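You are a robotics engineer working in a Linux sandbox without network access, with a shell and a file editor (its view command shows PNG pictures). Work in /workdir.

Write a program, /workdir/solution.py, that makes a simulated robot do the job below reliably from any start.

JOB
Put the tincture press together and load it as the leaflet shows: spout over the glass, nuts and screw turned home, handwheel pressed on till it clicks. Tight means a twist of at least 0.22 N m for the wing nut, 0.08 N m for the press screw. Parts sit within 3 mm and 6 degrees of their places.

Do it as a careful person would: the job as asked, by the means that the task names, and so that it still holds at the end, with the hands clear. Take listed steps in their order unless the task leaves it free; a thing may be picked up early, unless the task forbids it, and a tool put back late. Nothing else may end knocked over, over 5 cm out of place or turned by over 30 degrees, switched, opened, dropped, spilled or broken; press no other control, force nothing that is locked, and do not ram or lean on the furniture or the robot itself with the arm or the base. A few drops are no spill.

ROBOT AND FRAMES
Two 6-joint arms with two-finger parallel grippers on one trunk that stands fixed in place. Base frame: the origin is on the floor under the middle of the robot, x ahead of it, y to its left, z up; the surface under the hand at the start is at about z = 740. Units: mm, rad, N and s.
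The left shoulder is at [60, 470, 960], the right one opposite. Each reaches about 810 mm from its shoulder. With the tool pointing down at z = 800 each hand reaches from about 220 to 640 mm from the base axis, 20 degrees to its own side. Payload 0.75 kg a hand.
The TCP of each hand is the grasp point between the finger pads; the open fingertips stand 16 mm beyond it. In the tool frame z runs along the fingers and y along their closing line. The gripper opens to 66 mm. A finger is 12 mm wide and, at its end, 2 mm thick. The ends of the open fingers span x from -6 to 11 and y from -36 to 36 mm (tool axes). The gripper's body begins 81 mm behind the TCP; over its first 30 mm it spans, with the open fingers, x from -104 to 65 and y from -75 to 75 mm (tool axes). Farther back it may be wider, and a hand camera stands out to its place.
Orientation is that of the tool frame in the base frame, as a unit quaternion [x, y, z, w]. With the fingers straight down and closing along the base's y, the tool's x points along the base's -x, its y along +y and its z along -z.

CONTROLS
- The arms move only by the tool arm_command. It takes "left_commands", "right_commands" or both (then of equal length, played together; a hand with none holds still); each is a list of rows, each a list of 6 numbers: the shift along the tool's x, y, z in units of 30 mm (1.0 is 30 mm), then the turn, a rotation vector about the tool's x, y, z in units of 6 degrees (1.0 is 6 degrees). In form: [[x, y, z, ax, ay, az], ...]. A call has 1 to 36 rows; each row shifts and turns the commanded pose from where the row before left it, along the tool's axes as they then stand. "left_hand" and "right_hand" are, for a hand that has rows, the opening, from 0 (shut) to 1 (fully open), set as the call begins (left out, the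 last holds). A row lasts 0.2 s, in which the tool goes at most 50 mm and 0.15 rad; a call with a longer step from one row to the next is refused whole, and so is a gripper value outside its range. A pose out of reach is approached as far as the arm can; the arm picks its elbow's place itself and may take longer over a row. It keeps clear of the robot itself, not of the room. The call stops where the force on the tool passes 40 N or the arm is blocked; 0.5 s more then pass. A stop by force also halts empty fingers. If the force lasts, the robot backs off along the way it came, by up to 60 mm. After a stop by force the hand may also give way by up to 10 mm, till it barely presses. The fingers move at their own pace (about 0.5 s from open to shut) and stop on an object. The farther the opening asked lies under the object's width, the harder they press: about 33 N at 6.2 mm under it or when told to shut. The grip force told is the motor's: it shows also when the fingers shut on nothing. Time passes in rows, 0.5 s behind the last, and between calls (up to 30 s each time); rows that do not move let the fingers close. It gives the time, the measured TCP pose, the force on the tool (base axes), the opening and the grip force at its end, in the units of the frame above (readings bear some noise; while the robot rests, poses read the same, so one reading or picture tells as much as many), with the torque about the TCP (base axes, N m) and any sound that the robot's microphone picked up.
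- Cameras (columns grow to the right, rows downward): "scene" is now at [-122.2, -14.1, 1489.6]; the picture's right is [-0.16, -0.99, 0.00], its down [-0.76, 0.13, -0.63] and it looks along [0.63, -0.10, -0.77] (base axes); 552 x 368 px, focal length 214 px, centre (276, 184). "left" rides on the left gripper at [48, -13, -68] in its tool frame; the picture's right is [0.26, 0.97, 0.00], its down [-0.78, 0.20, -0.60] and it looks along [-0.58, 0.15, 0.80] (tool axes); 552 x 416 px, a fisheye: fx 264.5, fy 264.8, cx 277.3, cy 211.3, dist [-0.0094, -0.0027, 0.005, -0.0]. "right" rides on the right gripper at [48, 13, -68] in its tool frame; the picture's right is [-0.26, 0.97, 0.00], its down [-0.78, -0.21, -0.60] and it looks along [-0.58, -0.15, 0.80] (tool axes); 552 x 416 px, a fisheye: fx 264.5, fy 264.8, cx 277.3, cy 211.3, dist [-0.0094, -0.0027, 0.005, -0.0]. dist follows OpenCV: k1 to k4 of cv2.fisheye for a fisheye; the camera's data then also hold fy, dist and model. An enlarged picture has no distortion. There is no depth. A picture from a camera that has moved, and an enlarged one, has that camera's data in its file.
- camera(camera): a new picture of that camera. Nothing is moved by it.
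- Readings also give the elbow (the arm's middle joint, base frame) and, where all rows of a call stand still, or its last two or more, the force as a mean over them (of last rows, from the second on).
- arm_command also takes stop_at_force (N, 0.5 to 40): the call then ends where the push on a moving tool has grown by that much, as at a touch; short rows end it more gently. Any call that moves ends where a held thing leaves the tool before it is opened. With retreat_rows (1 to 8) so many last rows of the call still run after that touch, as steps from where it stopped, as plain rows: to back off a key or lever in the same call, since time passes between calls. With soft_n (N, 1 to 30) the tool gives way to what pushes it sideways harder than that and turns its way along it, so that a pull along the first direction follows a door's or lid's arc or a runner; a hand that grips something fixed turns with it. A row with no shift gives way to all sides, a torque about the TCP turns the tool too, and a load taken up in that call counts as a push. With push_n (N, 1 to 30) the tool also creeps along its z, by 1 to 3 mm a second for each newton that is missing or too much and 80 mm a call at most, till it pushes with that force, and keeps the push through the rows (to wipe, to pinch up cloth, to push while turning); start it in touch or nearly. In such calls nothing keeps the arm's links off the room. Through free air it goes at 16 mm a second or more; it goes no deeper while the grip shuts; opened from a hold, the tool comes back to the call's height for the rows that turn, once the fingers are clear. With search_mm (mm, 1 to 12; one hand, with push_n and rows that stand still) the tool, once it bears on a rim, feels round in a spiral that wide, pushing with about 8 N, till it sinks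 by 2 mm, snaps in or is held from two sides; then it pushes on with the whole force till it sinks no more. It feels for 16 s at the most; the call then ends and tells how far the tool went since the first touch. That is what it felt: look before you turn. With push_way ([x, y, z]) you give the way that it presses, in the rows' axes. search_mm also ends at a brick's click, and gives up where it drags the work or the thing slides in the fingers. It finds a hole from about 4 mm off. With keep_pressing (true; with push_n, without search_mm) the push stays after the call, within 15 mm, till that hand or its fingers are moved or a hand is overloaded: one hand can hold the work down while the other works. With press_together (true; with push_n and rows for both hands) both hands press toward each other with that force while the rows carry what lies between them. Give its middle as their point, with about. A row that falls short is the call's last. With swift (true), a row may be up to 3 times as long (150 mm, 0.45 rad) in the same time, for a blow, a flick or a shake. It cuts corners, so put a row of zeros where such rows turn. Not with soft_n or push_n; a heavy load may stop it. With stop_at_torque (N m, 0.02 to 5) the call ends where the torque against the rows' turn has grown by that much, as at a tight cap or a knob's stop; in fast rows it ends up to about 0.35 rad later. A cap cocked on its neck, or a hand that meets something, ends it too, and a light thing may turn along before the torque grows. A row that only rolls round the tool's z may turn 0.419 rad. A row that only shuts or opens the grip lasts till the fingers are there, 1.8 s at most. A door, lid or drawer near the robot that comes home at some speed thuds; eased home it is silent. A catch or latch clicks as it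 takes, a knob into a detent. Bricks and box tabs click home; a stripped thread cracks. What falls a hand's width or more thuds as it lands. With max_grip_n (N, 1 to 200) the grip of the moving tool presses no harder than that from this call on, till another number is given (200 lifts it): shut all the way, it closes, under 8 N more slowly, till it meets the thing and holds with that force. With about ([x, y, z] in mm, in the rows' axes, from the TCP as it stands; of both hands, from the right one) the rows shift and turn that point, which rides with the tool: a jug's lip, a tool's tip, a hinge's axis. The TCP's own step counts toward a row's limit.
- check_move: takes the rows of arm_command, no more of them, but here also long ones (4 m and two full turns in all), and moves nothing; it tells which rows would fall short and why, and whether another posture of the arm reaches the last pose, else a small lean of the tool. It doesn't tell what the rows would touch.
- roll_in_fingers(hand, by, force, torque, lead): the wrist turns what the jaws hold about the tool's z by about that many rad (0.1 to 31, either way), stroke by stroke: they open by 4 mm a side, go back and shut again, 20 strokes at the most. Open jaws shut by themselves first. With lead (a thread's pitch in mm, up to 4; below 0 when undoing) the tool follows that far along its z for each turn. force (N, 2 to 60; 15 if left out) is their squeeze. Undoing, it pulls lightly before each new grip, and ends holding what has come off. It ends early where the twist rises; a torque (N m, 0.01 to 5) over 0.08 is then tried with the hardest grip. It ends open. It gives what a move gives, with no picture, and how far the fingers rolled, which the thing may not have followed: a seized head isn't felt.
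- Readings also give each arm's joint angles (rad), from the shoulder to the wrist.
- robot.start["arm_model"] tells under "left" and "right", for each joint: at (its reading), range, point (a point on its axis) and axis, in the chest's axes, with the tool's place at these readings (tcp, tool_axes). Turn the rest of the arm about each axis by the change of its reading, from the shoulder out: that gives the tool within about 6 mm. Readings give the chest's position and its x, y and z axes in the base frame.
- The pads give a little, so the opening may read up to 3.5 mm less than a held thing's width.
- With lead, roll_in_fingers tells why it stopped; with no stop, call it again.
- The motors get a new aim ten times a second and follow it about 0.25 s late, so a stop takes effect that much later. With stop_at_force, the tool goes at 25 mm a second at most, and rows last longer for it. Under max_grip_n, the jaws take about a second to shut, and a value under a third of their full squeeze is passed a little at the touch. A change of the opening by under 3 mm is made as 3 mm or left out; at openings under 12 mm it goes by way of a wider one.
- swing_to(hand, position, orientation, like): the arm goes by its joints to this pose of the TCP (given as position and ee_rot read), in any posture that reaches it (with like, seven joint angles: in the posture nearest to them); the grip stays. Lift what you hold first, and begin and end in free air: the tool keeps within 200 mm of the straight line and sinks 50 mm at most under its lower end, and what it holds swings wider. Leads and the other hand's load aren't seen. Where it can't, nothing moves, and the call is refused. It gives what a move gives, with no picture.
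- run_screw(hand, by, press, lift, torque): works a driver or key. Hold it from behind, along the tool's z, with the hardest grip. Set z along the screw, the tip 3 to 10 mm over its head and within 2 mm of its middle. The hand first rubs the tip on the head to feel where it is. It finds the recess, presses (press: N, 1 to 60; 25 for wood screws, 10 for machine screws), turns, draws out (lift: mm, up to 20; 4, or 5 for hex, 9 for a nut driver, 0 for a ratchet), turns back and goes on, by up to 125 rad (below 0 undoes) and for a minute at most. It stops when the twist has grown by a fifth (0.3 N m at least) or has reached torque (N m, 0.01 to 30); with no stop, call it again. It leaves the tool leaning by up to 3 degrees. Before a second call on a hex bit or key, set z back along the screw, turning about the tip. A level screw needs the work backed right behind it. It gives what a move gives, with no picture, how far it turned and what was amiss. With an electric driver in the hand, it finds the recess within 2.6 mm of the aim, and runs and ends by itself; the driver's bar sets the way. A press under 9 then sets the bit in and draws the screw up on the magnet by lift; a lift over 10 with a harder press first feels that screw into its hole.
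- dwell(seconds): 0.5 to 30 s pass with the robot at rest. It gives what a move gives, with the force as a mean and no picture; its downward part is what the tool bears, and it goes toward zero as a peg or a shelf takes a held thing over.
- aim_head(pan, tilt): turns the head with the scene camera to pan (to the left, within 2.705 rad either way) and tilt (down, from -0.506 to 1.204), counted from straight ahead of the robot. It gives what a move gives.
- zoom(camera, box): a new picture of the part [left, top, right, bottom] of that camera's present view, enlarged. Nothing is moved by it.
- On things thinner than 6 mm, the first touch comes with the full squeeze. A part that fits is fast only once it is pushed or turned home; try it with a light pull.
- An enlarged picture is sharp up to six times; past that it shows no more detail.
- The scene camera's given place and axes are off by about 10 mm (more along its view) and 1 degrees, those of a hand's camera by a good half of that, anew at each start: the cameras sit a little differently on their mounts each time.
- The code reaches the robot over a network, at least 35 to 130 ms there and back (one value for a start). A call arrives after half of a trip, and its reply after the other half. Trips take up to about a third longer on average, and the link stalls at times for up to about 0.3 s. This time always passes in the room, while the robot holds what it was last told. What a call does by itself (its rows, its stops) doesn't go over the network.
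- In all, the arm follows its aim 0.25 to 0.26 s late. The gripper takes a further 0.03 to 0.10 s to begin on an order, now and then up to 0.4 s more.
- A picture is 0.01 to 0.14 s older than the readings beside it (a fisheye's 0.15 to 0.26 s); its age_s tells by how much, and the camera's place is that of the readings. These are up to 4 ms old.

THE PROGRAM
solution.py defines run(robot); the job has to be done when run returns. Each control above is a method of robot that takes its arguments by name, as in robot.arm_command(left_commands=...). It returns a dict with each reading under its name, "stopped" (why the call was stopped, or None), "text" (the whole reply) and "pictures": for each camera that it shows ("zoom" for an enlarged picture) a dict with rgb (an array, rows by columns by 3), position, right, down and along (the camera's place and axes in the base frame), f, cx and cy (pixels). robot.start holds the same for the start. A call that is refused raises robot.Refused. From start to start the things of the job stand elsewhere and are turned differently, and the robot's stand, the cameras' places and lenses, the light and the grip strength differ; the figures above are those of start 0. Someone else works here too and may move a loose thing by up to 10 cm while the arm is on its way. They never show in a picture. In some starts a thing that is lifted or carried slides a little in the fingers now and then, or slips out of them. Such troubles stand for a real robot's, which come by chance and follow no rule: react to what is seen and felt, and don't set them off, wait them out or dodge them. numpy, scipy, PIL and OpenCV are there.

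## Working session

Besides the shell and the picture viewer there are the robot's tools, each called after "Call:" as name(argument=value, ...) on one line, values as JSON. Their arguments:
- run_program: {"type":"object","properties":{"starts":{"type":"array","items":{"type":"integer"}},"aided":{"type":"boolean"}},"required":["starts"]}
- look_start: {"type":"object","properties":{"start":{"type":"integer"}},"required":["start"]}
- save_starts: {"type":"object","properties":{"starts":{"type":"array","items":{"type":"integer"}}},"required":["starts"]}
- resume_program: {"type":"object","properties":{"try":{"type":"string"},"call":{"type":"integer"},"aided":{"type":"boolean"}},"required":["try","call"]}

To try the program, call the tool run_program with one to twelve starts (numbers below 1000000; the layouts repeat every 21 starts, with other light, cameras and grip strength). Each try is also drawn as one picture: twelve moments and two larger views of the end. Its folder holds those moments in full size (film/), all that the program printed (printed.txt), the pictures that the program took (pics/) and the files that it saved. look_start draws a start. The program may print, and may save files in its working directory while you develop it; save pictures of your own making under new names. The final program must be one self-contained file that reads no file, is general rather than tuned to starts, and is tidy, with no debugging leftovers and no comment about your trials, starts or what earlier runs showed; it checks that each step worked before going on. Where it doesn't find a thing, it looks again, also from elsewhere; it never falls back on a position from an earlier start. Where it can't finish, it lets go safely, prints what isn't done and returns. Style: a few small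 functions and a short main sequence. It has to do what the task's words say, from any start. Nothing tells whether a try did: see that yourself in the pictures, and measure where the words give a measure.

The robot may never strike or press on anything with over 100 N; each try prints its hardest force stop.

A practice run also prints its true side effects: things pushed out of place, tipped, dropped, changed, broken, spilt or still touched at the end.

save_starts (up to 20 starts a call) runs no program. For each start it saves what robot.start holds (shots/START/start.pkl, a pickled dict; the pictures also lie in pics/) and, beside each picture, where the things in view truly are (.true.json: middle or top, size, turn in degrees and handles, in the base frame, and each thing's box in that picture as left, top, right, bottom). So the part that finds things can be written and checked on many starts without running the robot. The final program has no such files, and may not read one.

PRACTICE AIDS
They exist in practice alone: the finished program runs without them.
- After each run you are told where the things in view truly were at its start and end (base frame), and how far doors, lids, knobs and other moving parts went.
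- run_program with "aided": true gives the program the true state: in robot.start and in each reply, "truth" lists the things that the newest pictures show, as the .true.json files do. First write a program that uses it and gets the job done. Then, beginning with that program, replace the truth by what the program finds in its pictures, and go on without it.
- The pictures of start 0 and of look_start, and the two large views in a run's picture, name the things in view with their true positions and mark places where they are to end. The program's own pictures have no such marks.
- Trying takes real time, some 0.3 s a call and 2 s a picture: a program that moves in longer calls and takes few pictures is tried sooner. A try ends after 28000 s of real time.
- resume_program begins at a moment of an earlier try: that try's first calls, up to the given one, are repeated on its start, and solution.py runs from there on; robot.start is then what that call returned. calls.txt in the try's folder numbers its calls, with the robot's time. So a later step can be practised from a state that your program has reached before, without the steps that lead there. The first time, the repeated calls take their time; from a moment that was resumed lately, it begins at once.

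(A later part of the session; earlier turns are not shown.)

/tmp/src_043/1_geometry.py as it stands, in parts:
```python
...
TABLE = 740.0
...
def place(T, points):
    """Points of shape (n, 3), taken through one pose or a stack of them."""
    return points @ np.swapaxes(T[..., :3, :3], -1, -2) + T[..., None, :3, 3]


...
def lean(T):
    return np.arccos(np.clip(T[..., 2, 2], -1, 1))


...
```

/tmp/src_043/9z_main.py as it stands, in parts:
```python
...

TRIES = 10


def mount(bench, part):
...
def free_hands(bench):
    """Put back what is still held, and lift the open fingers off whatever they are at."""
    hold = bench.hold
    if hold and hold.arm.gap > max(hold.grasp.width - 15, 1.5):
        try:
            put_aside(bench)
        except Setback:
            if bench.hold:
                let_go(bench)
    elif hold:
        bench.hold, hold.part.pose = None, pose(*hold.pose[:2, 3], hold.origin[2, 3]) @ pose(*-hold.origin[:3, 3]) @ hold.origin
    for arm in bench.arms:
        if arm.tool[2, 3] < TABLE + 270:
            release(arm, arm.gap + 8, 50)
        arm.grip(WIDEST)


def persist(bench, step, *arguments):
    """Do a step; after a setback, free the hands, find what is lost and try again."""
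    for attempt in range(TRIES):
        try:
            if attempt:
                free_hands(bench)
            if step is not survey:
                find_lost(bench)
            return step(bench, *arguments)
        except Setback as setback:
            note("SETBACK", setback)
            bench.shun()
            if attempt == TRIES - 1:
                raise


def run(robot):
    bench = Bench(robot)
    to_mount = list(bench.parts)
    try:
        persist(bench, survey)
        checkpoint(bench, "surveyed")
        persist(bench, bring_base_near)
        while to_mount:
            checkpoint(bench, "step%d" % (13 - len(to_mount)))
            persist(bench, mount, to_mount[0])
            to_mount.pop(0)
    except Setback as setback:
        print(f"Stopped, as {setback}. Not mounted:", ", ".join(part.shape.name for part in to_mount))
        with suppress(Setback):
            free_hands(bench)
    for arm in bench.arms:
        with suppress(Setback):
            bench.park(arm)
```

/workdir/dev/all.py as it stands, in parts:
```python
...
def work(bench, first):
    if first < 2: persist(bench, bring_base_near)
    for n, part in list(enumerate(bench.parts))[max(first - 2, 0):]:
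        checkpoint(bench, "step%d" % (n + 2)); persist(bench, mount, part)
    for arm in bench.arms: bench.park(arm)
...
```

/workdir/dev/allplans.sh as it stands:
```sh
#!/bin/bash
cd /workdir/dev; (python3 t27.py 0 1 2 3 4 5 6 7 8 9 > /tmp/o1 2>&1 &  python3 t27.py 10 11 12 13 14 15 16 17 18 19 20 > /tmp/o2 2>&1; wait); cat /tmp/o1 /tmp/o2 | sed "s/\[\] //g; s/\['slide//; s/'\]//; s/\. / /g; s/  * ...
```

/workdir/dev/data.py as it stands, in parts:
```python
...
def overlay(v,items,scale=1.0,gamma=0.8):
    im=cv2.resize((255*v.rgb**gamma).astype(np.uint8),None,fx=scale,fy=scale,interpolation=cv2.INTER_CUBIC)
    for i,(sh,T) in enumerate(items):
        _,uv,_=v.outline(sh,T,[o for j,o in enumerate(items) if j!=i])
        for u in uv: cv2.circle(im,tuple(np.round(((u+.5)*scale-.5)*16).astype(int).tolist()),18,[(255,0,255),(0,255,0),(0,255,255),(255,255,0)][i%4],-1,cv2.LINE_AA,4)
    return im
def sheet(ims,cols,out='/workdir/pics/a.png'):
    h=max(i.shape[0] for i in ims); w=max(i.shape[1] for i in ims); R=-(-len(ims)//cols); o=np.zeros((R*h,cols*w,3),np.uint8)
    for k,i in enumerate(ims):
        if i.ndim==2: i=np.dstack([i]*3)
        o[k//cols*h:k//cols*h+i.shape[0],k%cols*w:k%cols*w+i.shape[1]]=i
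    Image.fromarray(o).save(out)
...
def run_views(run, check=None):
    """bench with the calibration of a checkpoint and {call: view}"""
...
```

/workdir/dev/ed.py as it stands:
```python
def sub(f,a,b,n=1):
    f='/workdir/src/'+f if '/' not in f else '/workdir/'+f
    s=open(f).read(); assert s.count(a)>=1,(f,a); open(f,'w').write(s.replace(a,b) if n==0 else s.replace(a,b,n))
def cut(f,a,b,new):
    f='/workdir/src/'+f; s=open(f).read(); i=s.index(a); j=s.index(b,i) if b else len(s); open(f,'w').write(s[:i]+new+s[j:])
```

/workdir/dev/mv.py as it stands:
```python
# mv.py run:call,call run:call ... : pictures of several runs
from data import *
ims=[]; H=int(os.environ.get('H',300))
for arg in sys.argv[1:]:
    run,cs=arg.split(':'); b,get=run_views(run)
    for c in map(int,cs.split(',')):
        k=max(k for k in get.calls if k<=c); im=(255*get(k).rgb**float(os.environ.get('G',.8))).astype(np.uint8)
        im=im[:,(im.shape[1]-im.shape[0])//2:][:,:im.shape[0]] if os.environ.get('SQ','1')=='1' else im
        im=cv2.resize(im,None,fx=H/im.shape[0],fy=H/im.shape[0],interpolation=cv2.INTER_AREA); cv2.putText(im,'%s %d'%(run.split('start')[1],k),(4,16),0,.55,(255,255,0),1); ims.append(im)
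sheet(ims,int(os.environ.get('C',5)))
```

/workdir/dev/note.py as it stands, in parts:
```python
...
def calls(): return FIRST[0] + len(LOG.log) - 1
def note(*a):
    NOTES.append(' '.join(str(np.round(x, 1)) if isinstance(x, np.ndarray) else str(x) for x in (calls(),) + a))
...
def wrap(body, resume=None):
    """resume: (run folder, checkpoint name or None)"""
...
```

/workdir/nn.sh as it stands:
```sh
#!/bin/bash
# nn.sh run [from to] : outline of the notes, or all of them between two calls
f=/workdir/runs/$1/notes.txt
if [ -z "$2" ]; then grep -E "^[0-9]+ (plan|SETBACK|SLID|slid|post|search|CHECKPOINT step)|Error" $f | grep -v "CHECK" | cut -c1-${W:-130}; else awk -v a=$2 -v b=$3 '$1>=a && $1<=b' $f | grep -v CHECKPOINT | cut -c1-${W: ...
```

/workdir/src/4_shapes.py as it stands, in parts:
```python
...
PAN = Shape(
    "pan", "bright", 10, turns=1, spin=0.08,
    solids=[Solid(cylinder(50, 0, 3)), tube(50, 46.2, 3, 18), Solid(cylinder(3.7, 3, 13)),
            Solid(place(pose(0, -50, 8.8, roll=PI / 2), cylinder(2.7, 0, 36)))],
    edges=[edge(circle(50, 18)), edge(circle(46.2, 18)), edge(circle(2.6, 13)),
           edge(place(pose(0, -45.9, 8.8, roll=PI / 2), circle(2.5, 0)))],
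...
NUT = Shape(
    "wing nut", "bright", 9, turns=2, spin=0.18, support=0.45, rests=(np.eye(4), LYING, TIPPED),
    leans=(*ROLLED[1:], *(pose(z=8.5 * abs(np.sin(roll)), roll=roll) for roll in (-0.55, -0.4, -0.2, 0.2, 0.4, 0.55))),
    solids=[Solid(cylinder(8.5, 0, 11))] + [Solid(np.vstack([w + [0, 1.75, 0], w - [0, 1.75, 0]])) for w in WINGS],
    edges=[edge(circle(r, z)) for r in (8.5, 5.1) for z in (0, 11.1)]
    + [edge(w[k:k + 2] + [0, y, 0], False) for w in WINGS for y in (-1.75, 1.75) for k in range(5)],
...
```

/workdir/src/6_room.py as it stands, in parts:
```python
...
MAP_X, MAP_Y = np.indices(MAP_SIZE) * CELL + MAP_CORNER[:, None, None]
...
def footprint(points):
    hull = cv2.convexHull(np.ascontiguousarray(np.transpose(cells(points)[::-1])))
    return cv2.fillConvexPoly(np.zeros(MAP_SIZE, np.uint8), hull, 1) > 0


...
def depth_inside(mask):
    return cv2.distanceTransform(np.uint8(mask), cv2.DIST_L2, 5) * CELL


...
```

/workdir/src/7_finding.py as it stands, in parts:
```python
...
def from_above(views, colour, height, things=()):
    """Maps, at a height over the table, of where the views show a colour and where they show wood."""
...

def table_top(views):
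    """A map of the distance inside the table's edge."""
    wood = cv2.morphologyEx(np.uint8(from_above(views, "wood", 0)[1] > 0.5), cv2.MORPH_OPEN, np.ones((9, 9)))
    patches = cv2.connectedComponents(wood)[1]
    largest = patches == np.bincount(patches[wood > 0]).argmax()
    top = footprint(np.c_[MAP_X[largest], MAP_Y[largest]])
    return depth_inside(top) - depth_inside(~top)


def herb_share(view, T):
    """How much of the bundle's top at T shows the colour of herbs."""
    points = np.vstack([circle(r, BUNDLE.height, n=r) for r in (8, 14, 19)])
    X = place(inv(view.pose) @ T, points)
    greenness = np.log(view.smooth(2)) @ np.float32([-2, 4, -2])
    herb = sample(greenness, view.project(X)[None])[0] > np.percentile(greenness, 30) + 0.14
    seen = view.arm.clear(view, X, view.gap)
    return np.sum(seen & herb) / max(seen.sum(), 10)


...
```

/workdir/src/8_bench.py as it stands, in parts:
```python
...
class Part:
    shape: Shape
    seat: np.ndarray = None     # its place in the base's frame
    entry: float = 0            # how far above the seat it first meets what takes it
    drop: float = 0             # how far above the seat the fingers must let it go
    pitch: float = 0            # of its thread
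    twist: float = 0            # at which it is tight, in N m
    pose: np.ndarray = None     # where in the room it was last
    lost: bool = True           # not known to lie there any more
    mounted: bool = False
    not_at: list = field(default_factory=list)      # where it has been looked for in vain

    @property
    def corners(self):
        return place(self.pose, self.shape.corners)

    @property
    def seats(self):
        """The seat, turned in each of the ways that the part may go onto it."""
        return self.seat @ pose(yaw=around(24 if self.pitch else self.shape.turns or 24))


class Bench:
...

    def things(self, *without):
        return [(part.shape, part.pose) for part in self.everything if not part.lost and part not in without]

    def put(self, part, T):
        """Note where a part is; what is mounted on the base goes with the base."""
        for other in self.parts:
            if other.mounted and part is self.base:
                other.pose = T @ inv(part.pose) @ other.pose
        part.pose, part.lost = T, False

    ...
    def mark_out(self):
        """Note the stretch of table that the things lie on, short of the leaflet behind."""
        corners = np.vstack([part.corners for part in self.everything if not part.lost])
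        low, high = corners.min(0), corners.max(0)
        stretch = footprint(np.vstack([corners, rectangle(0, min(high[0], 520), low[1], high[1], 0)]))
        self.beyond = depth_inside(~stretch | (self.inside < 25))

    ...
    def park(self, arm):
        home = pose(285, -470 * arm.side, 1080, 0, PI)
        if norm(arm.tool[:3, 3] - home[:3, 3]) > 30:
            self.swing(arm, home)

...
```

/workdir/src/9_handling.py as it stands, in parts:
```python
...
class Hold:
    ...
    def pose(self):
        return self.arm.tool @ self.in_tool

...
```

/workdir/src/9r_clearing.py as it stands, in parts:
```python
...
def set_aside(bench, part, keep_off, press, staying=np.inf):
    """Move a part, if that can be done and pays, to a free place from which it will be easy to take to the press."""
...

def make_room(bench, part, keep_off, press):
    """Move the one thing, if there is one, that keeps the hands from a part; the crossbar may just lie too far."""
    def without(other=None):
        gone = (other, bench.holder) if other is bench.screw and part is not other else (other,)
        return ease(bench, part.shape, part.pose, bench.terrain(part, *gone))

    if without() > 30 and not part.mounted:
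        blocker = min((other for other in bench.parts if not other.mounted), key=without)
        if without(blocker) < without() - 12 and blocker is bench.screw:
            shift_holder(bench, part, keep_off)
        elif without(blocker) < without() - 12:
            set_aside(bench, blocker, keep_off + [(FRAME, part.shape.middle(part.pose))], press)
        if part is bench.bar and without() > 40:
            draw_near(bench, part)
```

```bash
cd /workdir/dev; cat > t70.py <<'E'
from data import *
def new_top(views, things):
    wood = cv2.morphologyEx(np.uint8(from_above(views, "wood", 0)[1] > 0.5), cv2.MORPH_OPEN, np.ones((9, 9)))
    patches = cv2.connectedComponents(wood)[1]
    between = footprint(np.vstack([place(T, shape.corners) for shape, T in things]))
    table = np.isin(patches, patches[between]) & (wood > 0)
    top = footprint(np.c_[MAP_X[table], MAP_Y[table]])
    return depth_inside(top) - depth_inside(~top)
for run in sorted(os.listdir('/workdir/runs')):
    try:
        b,get=run_views(run,'surveyed'); views=[get(c) for c in get.calls[:8]]
    except Exception as e: print(run,e); continue
    o=table_top(views)>0; n=new_top(views,b.things())>0
    ext=lambda m:(MAP_X[m].min(),MAP_X[m].max(),MAP_Y[m].min(),MAP_Y[m].max())
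    print(run,int(run.split('start')[1])%21,np.array(ext(o)),np.array(ext(n)) if (o!=n).any() else 'same',flush=True)
E
python3 t70.py; cd ..; ./nn.sh 043_start67 280 360
```

```text
002_start0 [Errno 2] No such file or directory: '/workdir/runs/002_start0/state.pkl'
003_start6 [Errno 2] No such file or directory: '/workdir/runs/003_start6/state.pkl'
004_start15 [Errno 2] No such file or directory: '/workdir/runs/004_start15/state.pkl'
005_start6 [Errno 2] No such file or directory: '/workdir/runs/005_start6/state.pkl'
006_start6 [Errno 2] No such file or directory: '/workdir/runs/006_start6/state.pkl'
007_start6 [Errno 2] No such file or directory: '/workdir/runs/007_start6/state.pkl'
008_start6 [Errno 2] No such file or directory: '/workdir/runs/008_start6/state.pkl'
008_start7 [Errno 2] No such file or directory: '/workdir/runs/008_start7/state.pkl'
008_start8 [Errno 2] No such file or directory: '/workdir/runs/008_start8/state.pkl'
009_start6 [Errno 2] No such file or directory: '/workdir/runs/009_start6/state.pkl'
010_start6 [Errno 2] No such file or directory: '/workdir/runs/010_start6/state.pkl'
011_start6 [Errno 2] No such file or directory: '/workdir/runs/011_start6/state.pkl'
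012_start6 [Errno 2] No such file or directory: '/workdir/runs/012_start6/state.pkl'
013_start6 [Errno 2] No such file or directory: '/workdir/runs/013_start6/state.pkl'
014_start0 [Errno 2] No such file or directory: '/workdir/runs/014_start0/state.pkl'
014_start11 [Errno 2] No such file or directory: '/workdir/runs/014_start11/state.pkl'
014_start13 [Errno 2] No such file or directory: '/workdir/runs/014_start13/state.pkl'
014_start14 [Errno 2] No such file or directory: '/workdir/runs/014_start14/state.pkl'
014_start15 [Errno 2] No such file or directory: '/workdir/runs/014_start15/state.pkl'
014_start17 [Errno 2] No such file or directory: '/workdir/runs/014_start17/state.pkl'
014_start2 [Errno 2] No such file or directory: '/workdir/runs/014_start2/state.pkl'
014_start3 [Errno 2] No such file or directory: '/workdir/runs/014_start3/state.pkl'
014_start4 [Errno 2] No such file or directory: '/workdir/runs/014_start4/state.pkl'
014_start5 [Errno 2] No such file or directory: '/workdir/runs/014_start5/state.pkl'
014_start7 [Errno 2] No such file or directory: '/workdir/runs/014_start7/state.pkl'
014_start9 [Errno 2] No such file or directory: '/workdir/runs/014_start9/state.pkl'
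015_start1 [Errno 2] No such file or directory: '/workdir/runs/015_start1/state.pkl'
015_start14 [Errno 2] No such file or directory: '/workdir/runs/015_start14/state.pkl'
015_start3 [Errno 2] No such file or directory: '/workdir/runs/015_start3/state.pkl'
015_start6 [Errno 2] No such file or directory: '/workdir/runs/015_start6/state.pkl'
016_start1 [Errno 2] No such file or directory: '/workdir/runs/016_start1/state.pkl'
017_start14 'checks'
018_start14 'surveyed'
019_start14 'surveyed'
020_start14 'surveyed'
021_start14 'surveyed'
022_start14 'surveyed'
023_start14 'surveyed'
024_start14 'surveyed'
025_start14 'surveyed'
026_start14 'surveyed'
027_start14 'surveyed'
028_start14 'surveyed'
029_start14 'surveyed'
030_start0 0 [ 204.  778. -550.  686.] same
030_start14 14 [ 198.  778. -246.  838.] same
030_start2 2 [ 250.  778. -460.  780.] same
030_start5 5 [ 192.  778. -594.  648.] same
031_start0 [Errno 2] No such file or directory: '/workdir/runs/031_start0/state.pkl'
031_start13 13 [ 242.  778. -394.  734.] same
031_start14 14 [ 198.  778. -246.  838.] same
031_start2 2 [ 250.  778. -460.  780.] same
031_start5 [Errno 2] No such file or directory: '/workdir/runs/031_start5/state.pkl'
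031_start8 8 [ 250.  778. -548.  686.] same
032_start0 'surveyed'
032_start1 'surveyed'
032_start13 'surveyed'
032_start2 'surveyed'
032_start20 'surveyed'
032_start3 'surveyed'
032_start5 'surveyed'
032_start8 'surveyed'
033_start0 0 [ 204.  778. -550.  686.] same
033_start1 1 [ 162.  778. -500.  674.] same
033_start13 13 [ 244.  778. -394.  734.] same
033_start2 2 [ 250.  778. -460.  782.] same
033_start20 20 [ 200.  778. -554.  686.] same
033_start3 3 [ 156.  778. -498.  736.] same
033_start4 4 [ 202.  778. -448.  786.] same
033_start5 5 [ 192.  778. -594.  648.] same
033_start6 6 [ 168.  778. -498.  658.] same
033_start8 8 [ 250.  778. -548.  686.] same
034_start0 [Errno 2] No such file or directory: '/workdir/runs/034_start0/state.pkl'
035_start21 0 [ 204.  778. -550.  686.] same
035_start22 1 [ 154.  778. -500.  736.] same
035_start23 2 [ 252.  778. -460.  780.] same
035_start24 3 [ 156.  778. -498.  736.] same
035_start25 4 [ 202.  778. -450.  788.] same
035_start26 5 [ 192.  778. -596.  648.] same
035_start27 6 [ 152.  778. -496.  738.] same
035_start28 7 [ 262.  778. -398.  836.] same
035_start30 9 [ 252.  778. -548.  684.] same
035_start34 13 [ 242.  778. -394.  742.] same
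036_start21 'surveyed'
036_start22 'surveyed'
036_start23 'surveyed'
036_start25 'surveyed'
036_start27 'surveyed'
036_start28 'surveyed'
036_start30 'surveyed'
036_start34 'surveyed'
037_start22 'surveyed'
038_start22 [Errno 2] No such file or directory: '/workdir/runs/038_start22/state.pkl'
039_start22 'surveyed'
040_start42 0 [ 204.  778. -550.  686.] same
040_start44 2 [ 250.  778. -462.  780.] same
040_start46 4 [ 200.  778. -448.  786.] same
040_start47 5 [ 194.  778. -594.  640.] same
040_start49 7 [ 260.  778. -398.  764.] same
040_start52 10 [ 204.  778. -554.  682.] same
040_start53 11 [ 194.  778. -596.  640.] same
040_start54 12 [ 248.  778. -546.  686.] same
040_start58 16 [ 254.  778. -546.  686.] same
040_start59 17 [ 198.  778. -544.  692.] same
042_start43 1 [ 166.  778. -498.  736.] same
042_start45 3 [ 170.  778. -498.  316.] [ 154.  778. -498.  738.]
042_start48 6 [ 168.  778. -496.  736.] same
042_start50 8 [ 250.  778. -548.  682.] same
042_start51 9 [ 252.  778. -548.  632.] same
042_start55 13 [ 242.  778. -402.  838.] same
042_start57 15 [ 200.  778. -602.  632.] same
042_start60 18 [ 192.  778. -498.  656.] same
042_start62 20 [ 200.  778. -552.  684.] same
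042_start79 16 [ 252.  778. -546.  686.] same
043_start100 16 [ 254.  778. -546.  688.] same
043_start56 14 [ 198.  778. -246.  838.] same
043_start61 19 [ 246.  778. -544.  690.] same
043_start63 0 [ 204.  778. -550.  686.] same
043_start65 2 [ 252.  778. -460.  690.] same
043_start67 4 [ 198.  778. -448.  700.] same
043_start68 5 [ 190.  778. -594.  642.] same
043_start69 6 [ 168.  778. -498.  736.] same
043_start70 7 [ 262.  778. -398.  838.] same
043_start71 8 [ 250.  778. -548.  686.] same
280 hand glass 0.87 gap 40.0 [ 1.1  0.1  0.1  0.  -0.2 -0.1]
281 measure base left 0.76 [-0.2 -0.3  0.4  0.  -0.   0.1] 
281 off [-0.4  0.1 -0.7 -0.   0.2 -0.4]
282 depth -2.5 [-0.5  1.  -0. ] [-0.4  2.3  9.1]
286 measure base left 0.92 [ 0.6  0.1  0.1  0.  -0.1 -0.4] 
287 measure glass left 0.88 [-0.1 -0.2  0.4  0.3  0.2 -0. ] 
287 SITS glass [1.  0.4 0.4 0. ] 0.4
287 SITS glass [1.  0.4 0.4 0. ] 0.4
287 SITS pan [284.9  50.2   0.4  95.2] -54.2
287 plan pan left [507.2 336.4] goal [356.6  94.8 797.6] cost 4+5+0 tilt 0.00
290 measure pan left 0.01 [-0.2 -0.8  0.3 -0.   0.   0. ] 
290 SETBACK the pan is not where it was
297 measure pan left 0.06 [ 0.3 -0.4 -0.3 -0.   0.   1.1] 
303 measure pan left 0.84 [-1.6  0.4  1.  -0.2  0.   0.8] 
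303 measure pan left 0.83 [-0.  -0.  -0.  -0.2  0.   0. ] 
303 SITS pan [232.9  51.8   0.7  83.7] -55.8
303 plan pan left [532.1 247.7] goal [356.6  94.8 797.6] cost 21+5+0 tilt 0.01
306 measure pan left 0.88 [-0.4  0.6 -0.2 -0.   0.   1. ] 
310 measure pan left 0.83 [-0.  -0.2 -0.3  0.2 -0.2  0.4] 
311 at [-1.3 -0.1 -1.1 -0.3 -0.   0.4] [-2.4  0.1  1.5]
314 hand pan 0.82 gap 3.0 [ 1.   0.1  1.7  0.4 -0.1 -1.1]
316 hand pan 0.84 gap 3.0 [ 1.9  0.2  2.   0.4 -0.  -2.2]
317 measure base left 1.00 [-0.2  0.3 -0.9  0.  -0.  -0.1] 
317 off [ 0.1  0.8 13.7  0.1  0.2  1.2]
320 hand pan 0.83 gap 3.0 [ 1.7  0.2  2.3  0.6  0.  -2. ]
321 measure base left 0.91 [-0.3 -0.4 -0.8 -0.   0.  -0.2] 
321 off [-0.3  0.1  0.6 -0.2  0.2  0. ]
322 depth -2.5 [ 0.2 -1.1 -0.7] [-0.4 -1.2  3.1]
326 measure base left 0.81 [ 0.3 -0.   1.6 -0.  -0.1  0. ] 
327 measure pan left 0.89 [ 0.2 -0.2  1.1 -0.5 -0.1 -0.9] 
327 SITS pan [1.  0.3 0.4 1.1] 0.3
327 SITS pan [1.  0.3 0.4 1.1] 0.3
327 SITS disc [336.9  54.    0.5   0. ] -58.0
327 plan disc left [428.1 423.8] goal [356.6  95.1 801.4] cost 0+16+0 tilt 0.00
331 measure disc left 0.90 [-0.7 -0.1 -0.3  0.  -0.2  0. ] 
334 measure disc left 0.89 [ 0.1 -0.1  0.1  0.1 -0.  -0. ] 
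335 at [ 0.6 -0.8 -0.4  0.1 -0.1  0. ] [0.6 0.2 1.8]
338 hand disc 0.86 gap 56.8 [-0.8  0.   0.1 -0.1 -0.   0.2]
341 hand disc 0.82 gap 56.8 [-0.7 -0.1 -0.  -0.5 -0.2  0.3]
342 measure base left 0.86 [ 0.3  0.  -0.2 -0.3 -0.2  0.1] 
342 off [ 0.6 -0.9 13.5  0.2 -0.8 -0.3]
345 hand disc 0.75 gap 56.8 [-0.4  0.1  1.3  0.7 -4.6  0.7]
346 measure base left 0.89 [ 0.1  0.   0.1 -0.  -0.1  0. ] 
346 off [-0.1 -1.4 -0.5 -4.3 -1.3 -0.1]
351 hand disc 0.73 gap 56.8 [ 0.3 -0.   0.5  0.6 -5.8  0.8]
352 measure base left 0.81 [ 0.1 -0.1  0.  -0.  -0.  -0. ] 
352 off [ 0.  -0.7  0.5 -1.  -0.8  0.3]
353 depth 3.6 [ 2.  -1.2  9.2] [ 1.9 -0.1  6.5]
354 search [-0.3 -1.2  4.4] [11.1 -6.7  4. ] : [-2.3, 0.6, -4.6]
355 depth -2.5 [-0.5  0.3  3.4] [ 2.1  4.3 13.5]
356 search [ 2.5 -0.9  3.3] [ 6.7 -3.4  5.5] : [2.2, -1.6, -0.4]
360 measure base left 0.86 [-0.3  0.1  0.2 -0.1  0.   0. ] 
```

```bash
cd /workdir/dev; cat t58.py; for r in 035 040 042 043; do python3 t58.py $r; done 2>&1 | cut -c1-200 | head -80
```

```text
import pickle,glob,os,re,sys
for d in sorted(glob.glob('/workdir/runs/%s_start*'%sys.argv[1])):
    try: L=pickle.load(open(d+'/log.pkl','rb')); N=open(d+'/notes.txt').read().splitlines(); off=pickle.load(open(d+'/state.pkl','rb'))['call']-(len(L)-1)
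    except Exception as e: continue
    ev=[]
    for i,(n,kw,o) in enumerate(L):
        t=o.get('text','')
        if 'left the tool' in t or ('heard' in t and ('thud' in t or 'crack' in t)) or 'out of reach' in t or 'blocked' in t:
            h='left' if 'left_commands' in kw else 'right'
            pl=[l for l in N if re.match(r'\d+ (plan|slide) ',l) and int(l.split()[0])<=i+off]
            ev.append('%d %s z%.0f %s'%(i+off,' '.join(pl[-1].split()[1:4])[5:] if pl else '?',o[h+'_position'][2],[w for w in ('left the tool','thud','crack','out of reach','blocked') if w in t]))
    print(d.split('/')[-1],len(L),ev)
035_start21 465 ["97 crossbar left z776 ['left the tool']", "118 crossbar left z795 ['left the tool']"]
035_start22 747 []
035_start23 812 ["143 wing nut z882 ['blocked']", "165  373+7 left z874 ['blocked']"]
035_start24 806 []
035_start25 455 []
035_start26 529 ["424 wing nut z757 ['thud']", "425 wing nut z801 ['thud']", "439 wing nut z898 ['out of reach']"]
035_start27 770 ["618 wing nut z953 ['left the tool']"]
035_start28 1003 ["183  334+7 left z879 ['blocked']"]
035_start30 864 []
035_start34 1121 ["587 bundle left z823 ['left the tool']", "722 crossbar left z834 ['left the tool']"]
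040_start42 896 ["150 wing nut z765 ['left the tool']", "269  62 ('r', z878 ['blocked']"]
040_start44 1016 ["254  165 ('r', z875 ['blocked']", "279  158 ('r', z879 ['blocked']"]
040_start46 870 ["207 wing nut z764 ['left the tool']"]
040_start47 849 []
040_start49 1029 ["160 wing nut z769 ['left the tool']", "218 wing nut z766 ['left the tool']"]
040_start52 1009 ["278 wing nut z762 ['left the tool']", "314 wing nut z879 ['left the tool']", "962 handwheel right z784 ['out of reach']"]
040_start53 1013 ["942 handwheel right z1003 ['thud']"]
040_start54 924 []
040_start58 435 ["150 crossbar right z1001 ['left the tool', 'thud']"]
040_start59 880 ["212 wing nut z758 ['left the tool']", "448 crossbar left z807 ['left the tool']"]
042_start43 886 ["240 wing nut z763 ['left the tool']"]
042_start45 959 []
042_start48 930 ["200 wing nut z763 ['left the tool']", "241 wing nut z762 ['left the tool']", "277 wing nut z884 ['left the tool']"]
042_start50 632 ["216 wing nut z750 ['left the tool']", "319 sleeve left z875 ['blocked']"]
042_start51 1019 []
042_start55 995 ["224 wing nut z755 ['left the tool']", "260 wing nut z754 ['left the tool']"]
042_start57 891 ["204 wing nut z876 ['left the tool']"]
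042_start60 885 ["148 wing nut z764 ['left the tool']"]
042_start62 915 ["191 wing nut z760 ['left the tool']", "235 wing nut z762 ['left the tool']"]
042_start79 984 ["172 wing nut z768 ['left the tool']"]
043_start100 971 []
043_start56 739 ["144 wing nut z1083 ['out of reach']", "220 disc left z800 ['left the tool']"]
043_start61 897 ["133 wing nut z765 ['left the tool']"]
043_start63 900 ["169 wing nut z770 ['left the tool']", "249 wing nut z876 ['blocked']"]
043_start65 954 ["157 wing nut z811 ['left the tool']"]
043_start67 752 ["170 wing nut z755 ['left the tool']", "206 wing nut z756 ['left the tool']"]
043_start68 891 ["516 wing nut z768 ['left the tool']"]
043_start69 924 ["199 wing nut z759 ['left the tool']"]
043_start70 968 ["190 wing nut z778 ['left the tool']"]
043_start71 1257 ["270 wing nut z757 ['left the tool']"]
```

```bash
cd /workdir; for r in runs/04[023]_*; do echo "== $r $(grep -c SETBACK $r/notes.txt) $(tail -1 $r/notes.txt | cut -d' ' -f1)"; grep SETBACK $r/notes.txt | cut -d' ' -f1,3- | cut -c1-70 | head -8 | tr '\n' ';'; echo; done
```

```text
== runs/040_start42 5 894
119 the fingers did not get round the wing nut;130 the fingers did not get round the wing nut;164 the fingers did not get round the wing nut;179 the wing nut is not in the hand as it should be;192 the fingers did not get round the wing nut;
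== runs/040_start44 3 1014
114 the wing nut is not where it was;175 the fingers did not get round the wing nut;372 the base does not come within reach;
== runs/040_start46 2 868
165 the wing nut is not where it was;176 the wing nut is not where it was;
== runs/040_start47 1 847
159 the fingers did not get round the wing nut;
== runs/040_start49 2 1027
160 the wing nut is not in the hand as it should be;187 the wing nut is not in the hand as it should be;
== runs/040_start52 4 1007
76 the pan is not where it was;173 the wing nut has slid in the hand;215 the fingers did not get round the wing nut;962 the fingers did not get round the handwheel;
== runs/040_start53 8 1011
251 the pan did not go into its place;343 the sleeve does not go down;387 the sleeve is not where it was;832 the handwheel is not where it was;885 the fingers did not get round the handwheel;900 the fingers did not get round the handwheel;942 the handwheel does not click;952 the handwheel is not where it was;
== runs/040_start54 1 922
216 the sleeve is not where it was;
== runs/040_start58 8 431
150 the right arm was stopped: stopped in row 8 (right hand): the held;191 the crossbar cannot be found;230 the crossbar cannot be found;268 the crossbar cannot be found;308 the crossbar cannot be found;349 the crossbar cannot be found;391 the crossbar cannot be found;431 the crossbar cannot be found;
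== runs/040_start59 2 878
152 the fingers did not get round the wing nut;448 the crossbar is not in the hand as it should be;
== runs/042_start43 3 884
111 the fingers did not get round the wing nut;143 the wing nut is not in the hand as it should be;221 the fingers did not get round the wing nut;
== runs/042_start45 0 957

== runs/042_start48 10 922
813 the press screw does not go down;832 the press screw is not where it was;843 the press screw cannot be found;854 the press screw cannot be found;866 the press screw cannot be found;879 the press screw cannot be found;891 the press screw cannot be found;899 the press screw cannot be found;
== runs/042_start50 12 625
137 the wing nut is not in the hand as it should be;228 the fingers did not get round the wing nut;549 the bundle did not go into its place;557 no hand can take the bundle there;563 no hand can take the bundle there;572 no hand can take the bundle there;580 no hand can take the bundle there;590 no hand can take the bundle there;
== runs/042_start51 1 1017
346 the glass did not go into its place;
== runs/042_start55 4 993
85 the crossbar is not where it was;114 the crossbar is not where it was;168 the wing nut is not where it was;193 the wing nut has slid in the hand;
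== runs/042_start57 2 889
295 the pan did not go into its place;338 the pan did not go into its place;
== runs/042_start60 1 883
117 the wing nut has slid in the hand;
== runs/042_start62 3 913
195 the wing nut is not where it was;325 the pan is not in the hand as it should be;360 the pan is not where it was;
== runs/042_start79 2 982
152 the fingers did not get round the wing nut;222 the fingers did not get round the wing nut;
== runs/043_start100 1 969
448 the sleeve is not where it was;
== runs/043_start56 3 737
134 the wing nut is not in the hand as it should be;144 the left arm was stopped: out of reach;220 the disc is not in the hand as it should be;
== runs/043_start61 4 895
96 the fingers did not get round the wing nut;139 the wing nut is not where it was;162 the wing nut is not in the hand as it should be;179 the wing nut has slid in the hand;
== runs/043_start63 1 898
139 the wing nut is not where it was;
== runs/043_start65 13 947
120 the fingers did not get round the wing nut;157 the right arm was stopped: stopped in row 19 (right hand): the hel;325 the disc is not where it was;606 the wing nut is not where it was;647 the wing nut cannot be found;685 the wing nut cannot be found;724 the wing nut cannot be found;770 the wing nut cannot be found;
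== runs/043_start67 12 748
290 the pan is not where it was;364 the disc did not go into its place;399 the sleeve is not where it was;415 the sleeve is not where it was;450 the sleeve does not go down;487 the sleeve does not go down;522 the sleeve does not go down;557 the sleeve does not go down;
== runs/043_start68 1 889
84 the left arm was stopped: stopped in row 16 (left hand): the force ;
== runs/043_start69 1 922
724 the wing nut is not where it was;
== runs/043_start70 11 961
190 the wing nut is not in the hand as it should be;848 the press screw does not go down;868 the press screw is not where it was;879 the press screw cannot be found;891 the press screw cannot be found;901 the press screw cannot be found;911 the press screw cannot be found;924 the press screw cannot be found;
== runs/043_start71 12 1249
117 the pan is not where it was;282 the fingers did not get round the wing nut;856 the press screw is not where it was;901 the holder cannot be found;944 the holder cannot be found;989 the holder cannot be found;1033 the holder cannot be found;1076 the holder cannot be found;
```

```bash
cd /workdir/dev; python3 - <<'E'
from ed import *
cut('7_finding.py','def table_top(views):','def herb_share','''def table_top(views, corners):
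    """A map of the distance inside the edge of the table that the corners lie on."""
    wood = cv2.morphologyEx(np.uint8(from_above(views, "wood", 0)[1] > 0.5), cv2.MORPH_OPEN, np.ones((9, 9)))
    patches = cv2.connectedComponents(wood)[1]
    table = np.isin(patches, patches[footprint(corners)]) & (wood > 0)
    top = footprint(np.c_[MAP_X[table], MAP_Y[table]])
    return depth_inside(top) - depth_inside(~top)


''')
sub('8_bench.py','''    def things(self, *without):''','''    @property
    def corners(self):
        return np.vstack([part.corners for part in self.everything if not part.lost])

    def things(self, *without):''')
sub('8_bench.py','''        corners = np.vstack([part.corners for part in self.everything if not part.lost])
        low, high = corners.min(0), corners.max(0)
        stretch = footprint(np.vstack([corners, rectangle''','''        low, high = self.corners.min(0), self.corners.max(0)
        stretch = footprint(np.vstack([self.corners, rectangle''')
sub('8_bench.py','table_top(views)','table_top(views, bench.corners)')
sub('9r_clearing.py','''def make_room(bench, part, keep_off, press):''','''def empty_pan(bench, pan, keep_off, press):
    """Take out whatever has come to lie in the pan."""
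    for other in bench.parts:
        if other is not pan and norm((other.pose - pan.pose)[:2, 3]) < 46:
            other.pose = pose(z=pan.pose[2, 3] + 3 - other.corners[:, 2].min()) @ other.pose
            set_aside(bench, other, keep_off, press)


def make_room(bench, part, keep_off, press):''')
sub('9r_clearing.py','''    if without() > 30 and not part.mounted:''','''    if part.shape is PAN and not part.mounted:
        empty_pan(bench, part, keep_off, press)
    if without() > 30 and not part.mounted:''')
E
cat > t71.py <<'E'
from data import *
b,get=run_views('043_start67','step3')
v=[get(c) for c in (303,306,310,327)]
b.put(b.parts[1],pose(532.1,247.7,TABLE,0))
for p in b.parts: print(p.shape.name,p.pose[:3,3],lean(p.pose).round(2))
sheet([overlay(x,[(p.shape,p.pose) for p in b.parts if p.shape is NUT]) for x in v],4)
E
python3 t71.py
```

```text
glass [332.37 175.25 748.88] 0.01
pan [532.1 247.7 740. ] 0.0
disc [428.13 423.84 740.71] 0.0
sleeve [259.58 450.75 739.53] 0.0
bundle [451.51 524.3  741.41] 0.0
plate [ 335.05 -248.19  735.68] 0.01
crossbar [354.41 341.75 741.43] 0.0
wing nut [509.52 225.43 744.12] 0.0
wing nut [260.07 360.47 741.78] 0.01
press screw [ 450.72 -113.73  744.85] 0.0
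handwheel [ 317.28 -149.91  737.  ] 0.0
```

View /workdir/pics/a.png

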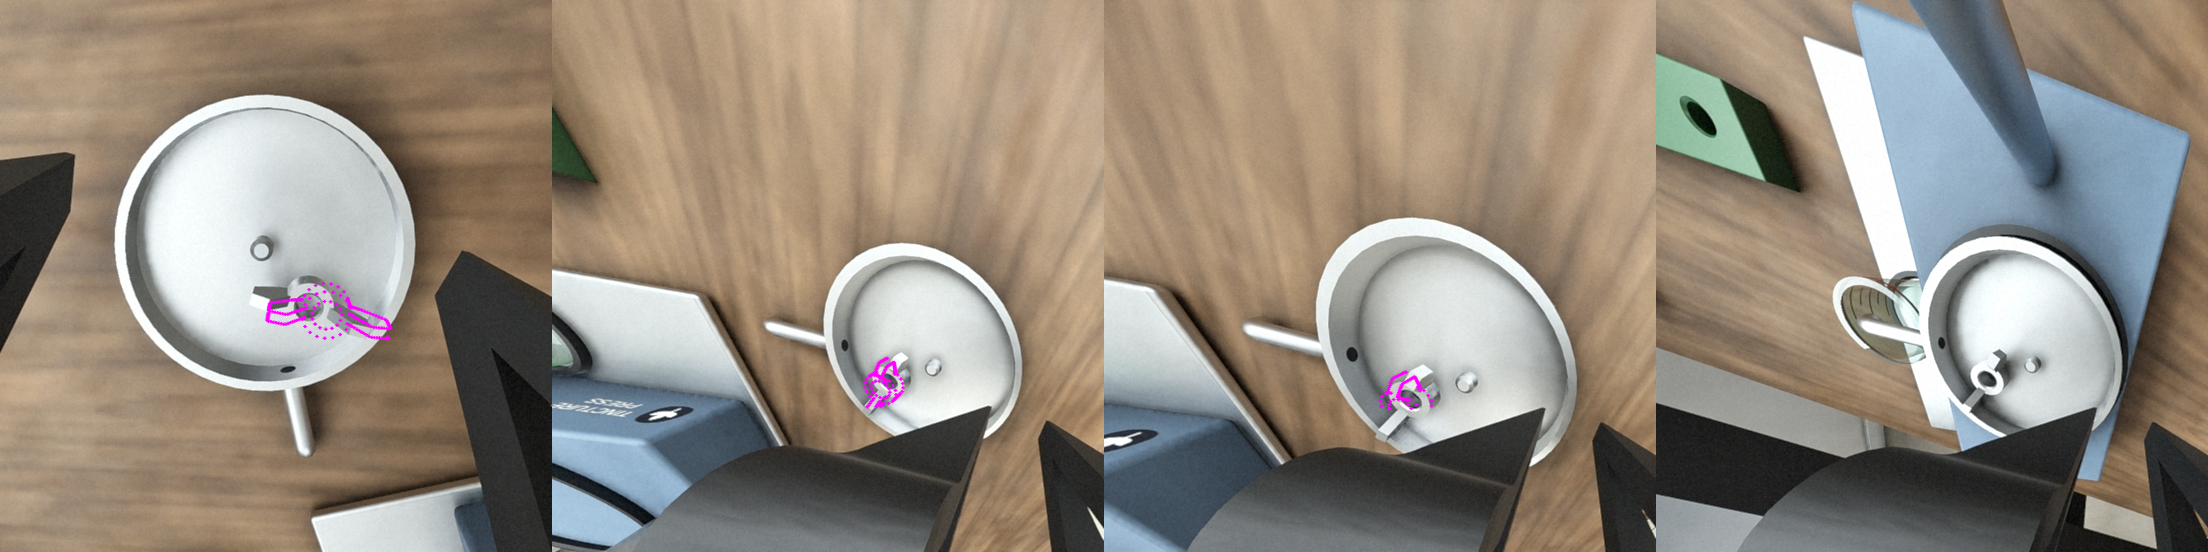

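```bash
cd /workdir/dev; python3 - <<'E'
from ed import *
sub('9z_main.py','''TRIES = 10
''','''TRIES = 10
SETBACKS = (Setback, ValueError)    # a search that is left with nothing to choose from raises the second
''')
sub('9z_main.py','''        except Setback as setback:
            note("SETBACK", setback)''','''        except SETBACKS as setback:
            note("SETBACK", setback, "" if isinstance(setback, Setback) else __import__("traceback").format_exc())''')
sub('9z_main.py','''    except Setback as setback:
        print(f"Stopped, as {setback}. Not mounted:", ", ".join(part.shape.name for part in to_mount))
        with suppress(Setback):''','''    except SETBACKS as setback:
        print(f"Stopped: {setback}. Not mounted:", ", ".join(part.shape.name for part in to_mount))
        with suppress(*SETBACKS):''')
sub('9z_main.py','''        with suppress(Setback):
            bench.park(arm)''','''        with suppress(*SETBACKS):
            bench.park(arm)''')
sub('9z_main.py','''        except Setback:
            if bench.hold:''','''        except SETBACKS:
            if bench.hold:''')
E
cat > res.py <<'E'
run = wrap(lambda b: work(b, 3), ('043_start67', 'step3'))
E
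cd ..; ./build.sh note.py tell.py all.py res.py; grep "CHECKPOINT step3" runs/043_start67/notes.txt
(cd dev; nohup ./allplans.sh > /tmp/allplans.txt 2>&1 &)
```

```text
1978 solution.py
287 CHECKPOINT step3
```

Call:
resume_program(try="043_start67", call=287)

```text
start 67: the program ran to its end; ended at 2389 s after 656 calls; force stops 0; side effects: none; picture: runs/044_start67/film.png
truly, at the start (base frame, mm): tincture press base middle [501.0, 42.0, 844.0], turned -81.0 degrees; dram glass middle [278.0, 266.0, 762.0], turned -155.0 degrees; spouted drip pan middle [492.0, 327.0, 749.0], turned -69.0 degrees; grooved drain disc middle [246.0, 131.0, 745.0], turned -15.0 degrees; perforated sleeve middle [262.0, 450.0, 772.0], turned 111.0 degrees; muslin herb bundle middle [457.0, 522.0, 760.0], turned 6.0 degrees; black press plate middle [333.0, -250.0, 757.0], turned -150.0 degrees; green crossbar middle [328.0, 85.0, 751.0], turned -97.0 degrees; wing nut middle [230.0, 16.0, 748.0], turned -93.0 degrees; wing nut middle [582.0, -121.0, 748.0], turned 70.0 degrees; press screw middle [481.0, -136.0, 803.0], turned -89.0 degrees; red handwheel middle [315.0, -153.0, 750.0], turned 15.0 degrees; press screw holder middle [481.0, -136.0, 760.0], turned -89.0 degrees
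truly, at the end (base frame, mm): tincture press base middle [349.0, 120.0, 844.0], turned -164.0 degrees; dram glass middle [332.0, 177.0, 770.0], turned 177.0 degrees; spouted drip pan middle [350.0, 112.0, 805.0], turned -164.0 degrees; grooved drain disc middle [356.0, 95.0, 805.0], turned 180.0 degrees; perforated sleeve middle [355.0, 96.0, 832.0], turned -126.0 degrees; black press plate middle [355.0, 96.0, 867.0], turned 17.0 degrees; green crossbar middle [356.0, 95.0, 926.0], turned -164.0 degrees; wing nut middle [428.0, 117.0, 942.0], turned 33.0 degrees; wing nut middle [284.0, 74.0, 942.0], turned 30.0 degrees; press screw middle [356.0, 95.0, 934.0], turned -43.0 degrees; red handwheel middle [356.0, 95.0, 990.0], turned 138.0 degrees
real 1150 4 setbacks 305 MB
```

```bash
cd /workdir; ./nn.sh 044_start67 | head -40; cat /tmp/allplans.txt
```

```text
287 plan pan left [507.2 336.4] goal [356.6  94.8 797.6] cost 4+5+0 tilt 0.00
290 SETBACK the pan is not where it was 
303 plan wing nut left [509.5 225.4] goal [484. 362. 740.] cost 16+1+1 tilt 0.00
321 SETBACK the wing nut is not where it was 
328 plan pan left [532.2 247.7] goal [356.6  94.8 797.6] cost 25+5+0 tilt 0.00
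332 SETBACK the pan is not where it was 
345 plan wing nut left [479.3 366.3] goal [542.  216.  741.7] cost 33+2+1 tilt 0.20
364 plan pan left [468.1 391.6] goal [356.6  94.8 797.6] cost 0+5+0 tilt 0.00
367 SETBACK the pan is not where it was 
374 plan pan left [468.8 393.2] goal [356.6  94.8 797.6] cost 10+9+0 tilt 0.40
399 plan disc left [428.1 423.8] goal [357.1  94.9 800.6] cost 0+16+0 tilt 0.00
423 plan sleeve left [259.6 450.7] goal [356.8  94.9 801.3] cost 3+5+0 tilt 0.25
447 plan bundle left [451.5 524.3] goal [357.3  95.8 853. ] cost 0+0+0 tilt 0.00
475 plan plate right [ 335.  -248.2] goal [356.8  94.7 850.8] cost 7+10+0 tilt 0.59
502 plan crossbar left [354.4 341.7] goal [355.9  95.  915.6] cost 2+2+0 tilt 0.20
523 search [ 0.6 -0.1 -0. ] [-0.8  0.8  0.9] : [1.3, 0.3, -34.0]
529 plan wing nut left [543.6 216.5] goal [285.   73.8 939.9] cost 0+1+0 tilt 0.00
667 plan wing nut left [260.1 360.5] goal [428.8 117.  939.3] cost 14+6+0 tilt 0.41
803 plan press screw right [ 450.7 -113.7] goal [356.3  96.7 894.1] cost 10+10+0 tilt 0.80
904 plan handwheel right [ 317.3 -149.9] goal [356.4  96.7 983.3] cost 11+10+0 tilt 0.80
0 ok 53+4s as 4 car 11 sl 2 ["slide 61 ('r', '38+7', [-120.0, -90.0]) [339 -43.] turn -47 short -27"]
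1 ok 64+5s as 7 car 11 sl 2 ["slide 45 ('l', '38+7', [-77.0, 32.0]) [321 -37.] turn 27 short -31"]
2 ok 51+5s as 4 car 11 sl 2 ["slide 149 ('r', '52+11', [-139.0, -68.0]) [364 36.] turn -50 short -9"]
3 ok 88+8s as 4 car 11 sl 2 ["slide 43 ('r', '36+7', [-107.0, -75.0]) [320 37.] turn -41 short -31"]
4 ok 37+4s as 8 car 11 sl 1 ['plan holder [-31 18.] 14.599999999999998 inf ["slide 232 ('l', '57+16', [-239.0, 88.0]) [361 111.] turn -78 short -13"]
5 ok 73+9s as 11 car 13 sl 1 ["slide 185 ('r', '38+7', [-115.0, -171.0]) [ 428 -241.] turn -39 short -28"]
6 ok 57+8s as 7 car 11 sl 1 ["slide 158 ('l', '64+7', [-307.0, -13.0]) [308 59.] turn 82 short -24"]
7 ok 152+9s as 5 car 11 sl 3 ["slide 208 ('r', '55+18', [30.0, -318.0]) [375 -48.] turn 83 short -9"]
8 ok 120+5s as 11 car 11 sl 2 ["slide 103 ('r', '43+9', [-165.0, -98.0]) [371 -47.] turn -60 short -13"]
9 ok 97+11s as 13 car 12 sl 2 ['plan holder [-10 17.] 2.7344190677758706 inf ["slide 169 ('r', '51+7', [-21.0, -48.0]) [ 404 -135.] turn -17 short -18"]
10 ok 147+6s as 5 car 11 sl 2 ["slide 77 ('r', '54+9', [-142.0, -92.0]) [273 35.] turn -54 short -28"]
11 ok 41+7s as 4 car 11 sl 1 ["slide 156 ('r', '44+10', [-216.0, -83.0]) [ 379 -113.] turn 71 short -40"]
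12 ok 82+7s as 5 car 11 sl 3 ["slide 139 ('r', '101+10', [-174.0, -113.0]) [349 -46.] turn -65 short -26"]
13 ok 45+4s as 7 car 11 sl 2 ['plan holder [-18 -31.] 32.196460042909294 inf ["slide 259 ('l', '99+8', [-100.0, 100.0]) [370 118.] turn -46 short -6"]
14 ok 8+4s as 3 car 11 sl 0 []
15 ok 38+5s as 5 car 11 sl 1 ["slide 233 ('r', '57+17', [-311.0, -128.0]) [ 338 -138.] turn 93 short -34"]
16 ok 130+10s as 6 car 12 sl 2 ["slide 134 ('r', '35+8', [-50.0, -122.0]) [ 361 -128.] turn -32 short -37"]
17 ok 55+9s as 6 car 11 sl 1 ["slide 201 ('l', '56+7', [-215.0, 1.0]) [332 65.] turn 37 short -20"]
18 ok 115+11s as 4 car 11 sl 2 ["slide 40 ('l', '33+7', [-78.0, 52.0]) [323 -36.] turn 28 short -30"]
19 ok ['bundle 68+7s as 6 car 10 sl 2 ["slide 105 ('r', '55+7', [-125.0, -73.0]) [368 -45.] turn -45 short -15"]
20 ok 66+11s as 8 car 12 sl 1 ["slide 219 ('r', '69+16', [-230.0, -125.0]) [ 342 -110.] turn 79 short -29"]
```

```bash
cd /workdir; ./nn.sh 044_start67 303 380; cd dev; python3 mv.py 044_start67:314,317,321,327,344,363,367,373
```

```text
303 measure pan left 0.95 [-1.7  0.5  1.1  0.  -0.   1.2] 
303 measure pan left 0.97 [ 0.   0.   0.   0.  -0.1 -0. ] 
303 SITS pan [233.   51.6   0.4  84.1] -55.6
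303 plan wing nut left [509.5 225.4] goal [484. 362. 740.] cost 16+1+1 tilt 0.00
306 measure wing nut left 0.63 [-6.9  1.9  0.5 -0.   0.1 -9.2] 
308 measure wing nut left 0.71 [ 0.3  0.1  0.1  0.1 -0.1  0.7] 
309 at [ 0.   0.8  0.7 -0.1  0.4  0.4] [-0.5  0.5  1.3]
312 hand wing nut 0.75 gap 41.5 [-0.7  1.3 -1.8 -0.   0.1 -3.2]
314 hand wing nut 0.76 gap 41.5 [-0.7  1.3 -1.9  0.2  0.6 -2.8]
321 measure wing nut left 0.53 [ -7.2   0.1   8.4   0.9   0.1 177.6] [51.7 50.6 47.7 43.7 29.3]
321 SETBACK the wing nut is not where it was 
328 measure wing nut left 0.57 [ -7.9   0.7   2.4  -0.1   0.2 179.9] [56.7 56.5 56.2 54.1 28.7]
328 measure wing nut left 0.57 [-0.   0.   1.7  0.1  0.1 -0. ] 
328 SITS pan [233.   51.6   0.4  84.1] -55.6
328 plan pan left [532.2 247.7] goal [356.6  94.8 797.6] cost 25+5+0 tilt 0.00
332 measure pan left 0.12 [ -3.4 -30.4  13.7  -0.4  -0.1  -3.5] 
332 SETBACK the pan is not where it was 
339 measure pan left 0.01 [-1.1 -0.3  0.2  0.  -0.  -0. ] 
345 measure pan left 0.60 [ 2.6 -1.9  4.6  0.1  0.  -2. ] 
345 measure pan left 0.66 [-0.   0.   0.4  0.1  0.1 -0. ] 
345 SITS pan [317.3  46.4   0.7 147.4] -50.4
345 plan wing nut left [479.3 366.3] goal [542.  216.  741.7] cost 33+2+1 tilt 0.20
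348 measure wing nut left 0.47 [-0.7  1.  -0.6 -0.5 -0.5 -3.4] 
351 measure wing nut left 0.50 [ 0.3  0.1  0.4 -0.5 -0.7 -0.9] 
352 at [ 0.5 -0.1 -1.1  0.1 -0.2  0.1] [0.8 0.  3.1]
355 hand wing nut 0.76 gap 39.5 [-0.6 -1.   2.1 -8.3  0.5 -1.8]
357 hand wing nut 0.81 gap 39.5 [-0.6 -1.2  2.2 -9.5  0.1 -2.3]
364 measure wing nut left 0.74 [ -0.4  -1.4  -0.4 -11.7  -0.1   0.9] [73.  72.6 72.4 69.5 68.4]
364 plan pan left [468.1 391.6] goal [356.6  94.8 797.6] cost 0+5+0 tilt 0.00
367 measure pan left 0.42 [ 0.5  0.6  0.1  0.3  0.1 -1.8] 
367 SETBACK the pan is not where it was 
374 measure pan left 0.50 [ 0.3  1.6 -0.1  0.1  0.1 -1.4] 
374 measure pan left 0.51 [-0.   0.1  0.2  0.1  0.1 -0. ] 
374 SITS pan [318.9  46.3   1.  146. ] -50.3
374 plan pan left [468.8 393.2] goal [356.6  94.8 797.6] cost 10+9+0 tilt 0.40
377 measure pan left 0.77 [-0.6 -2.2 -3.6  0.3  0.4  1. ] 
```

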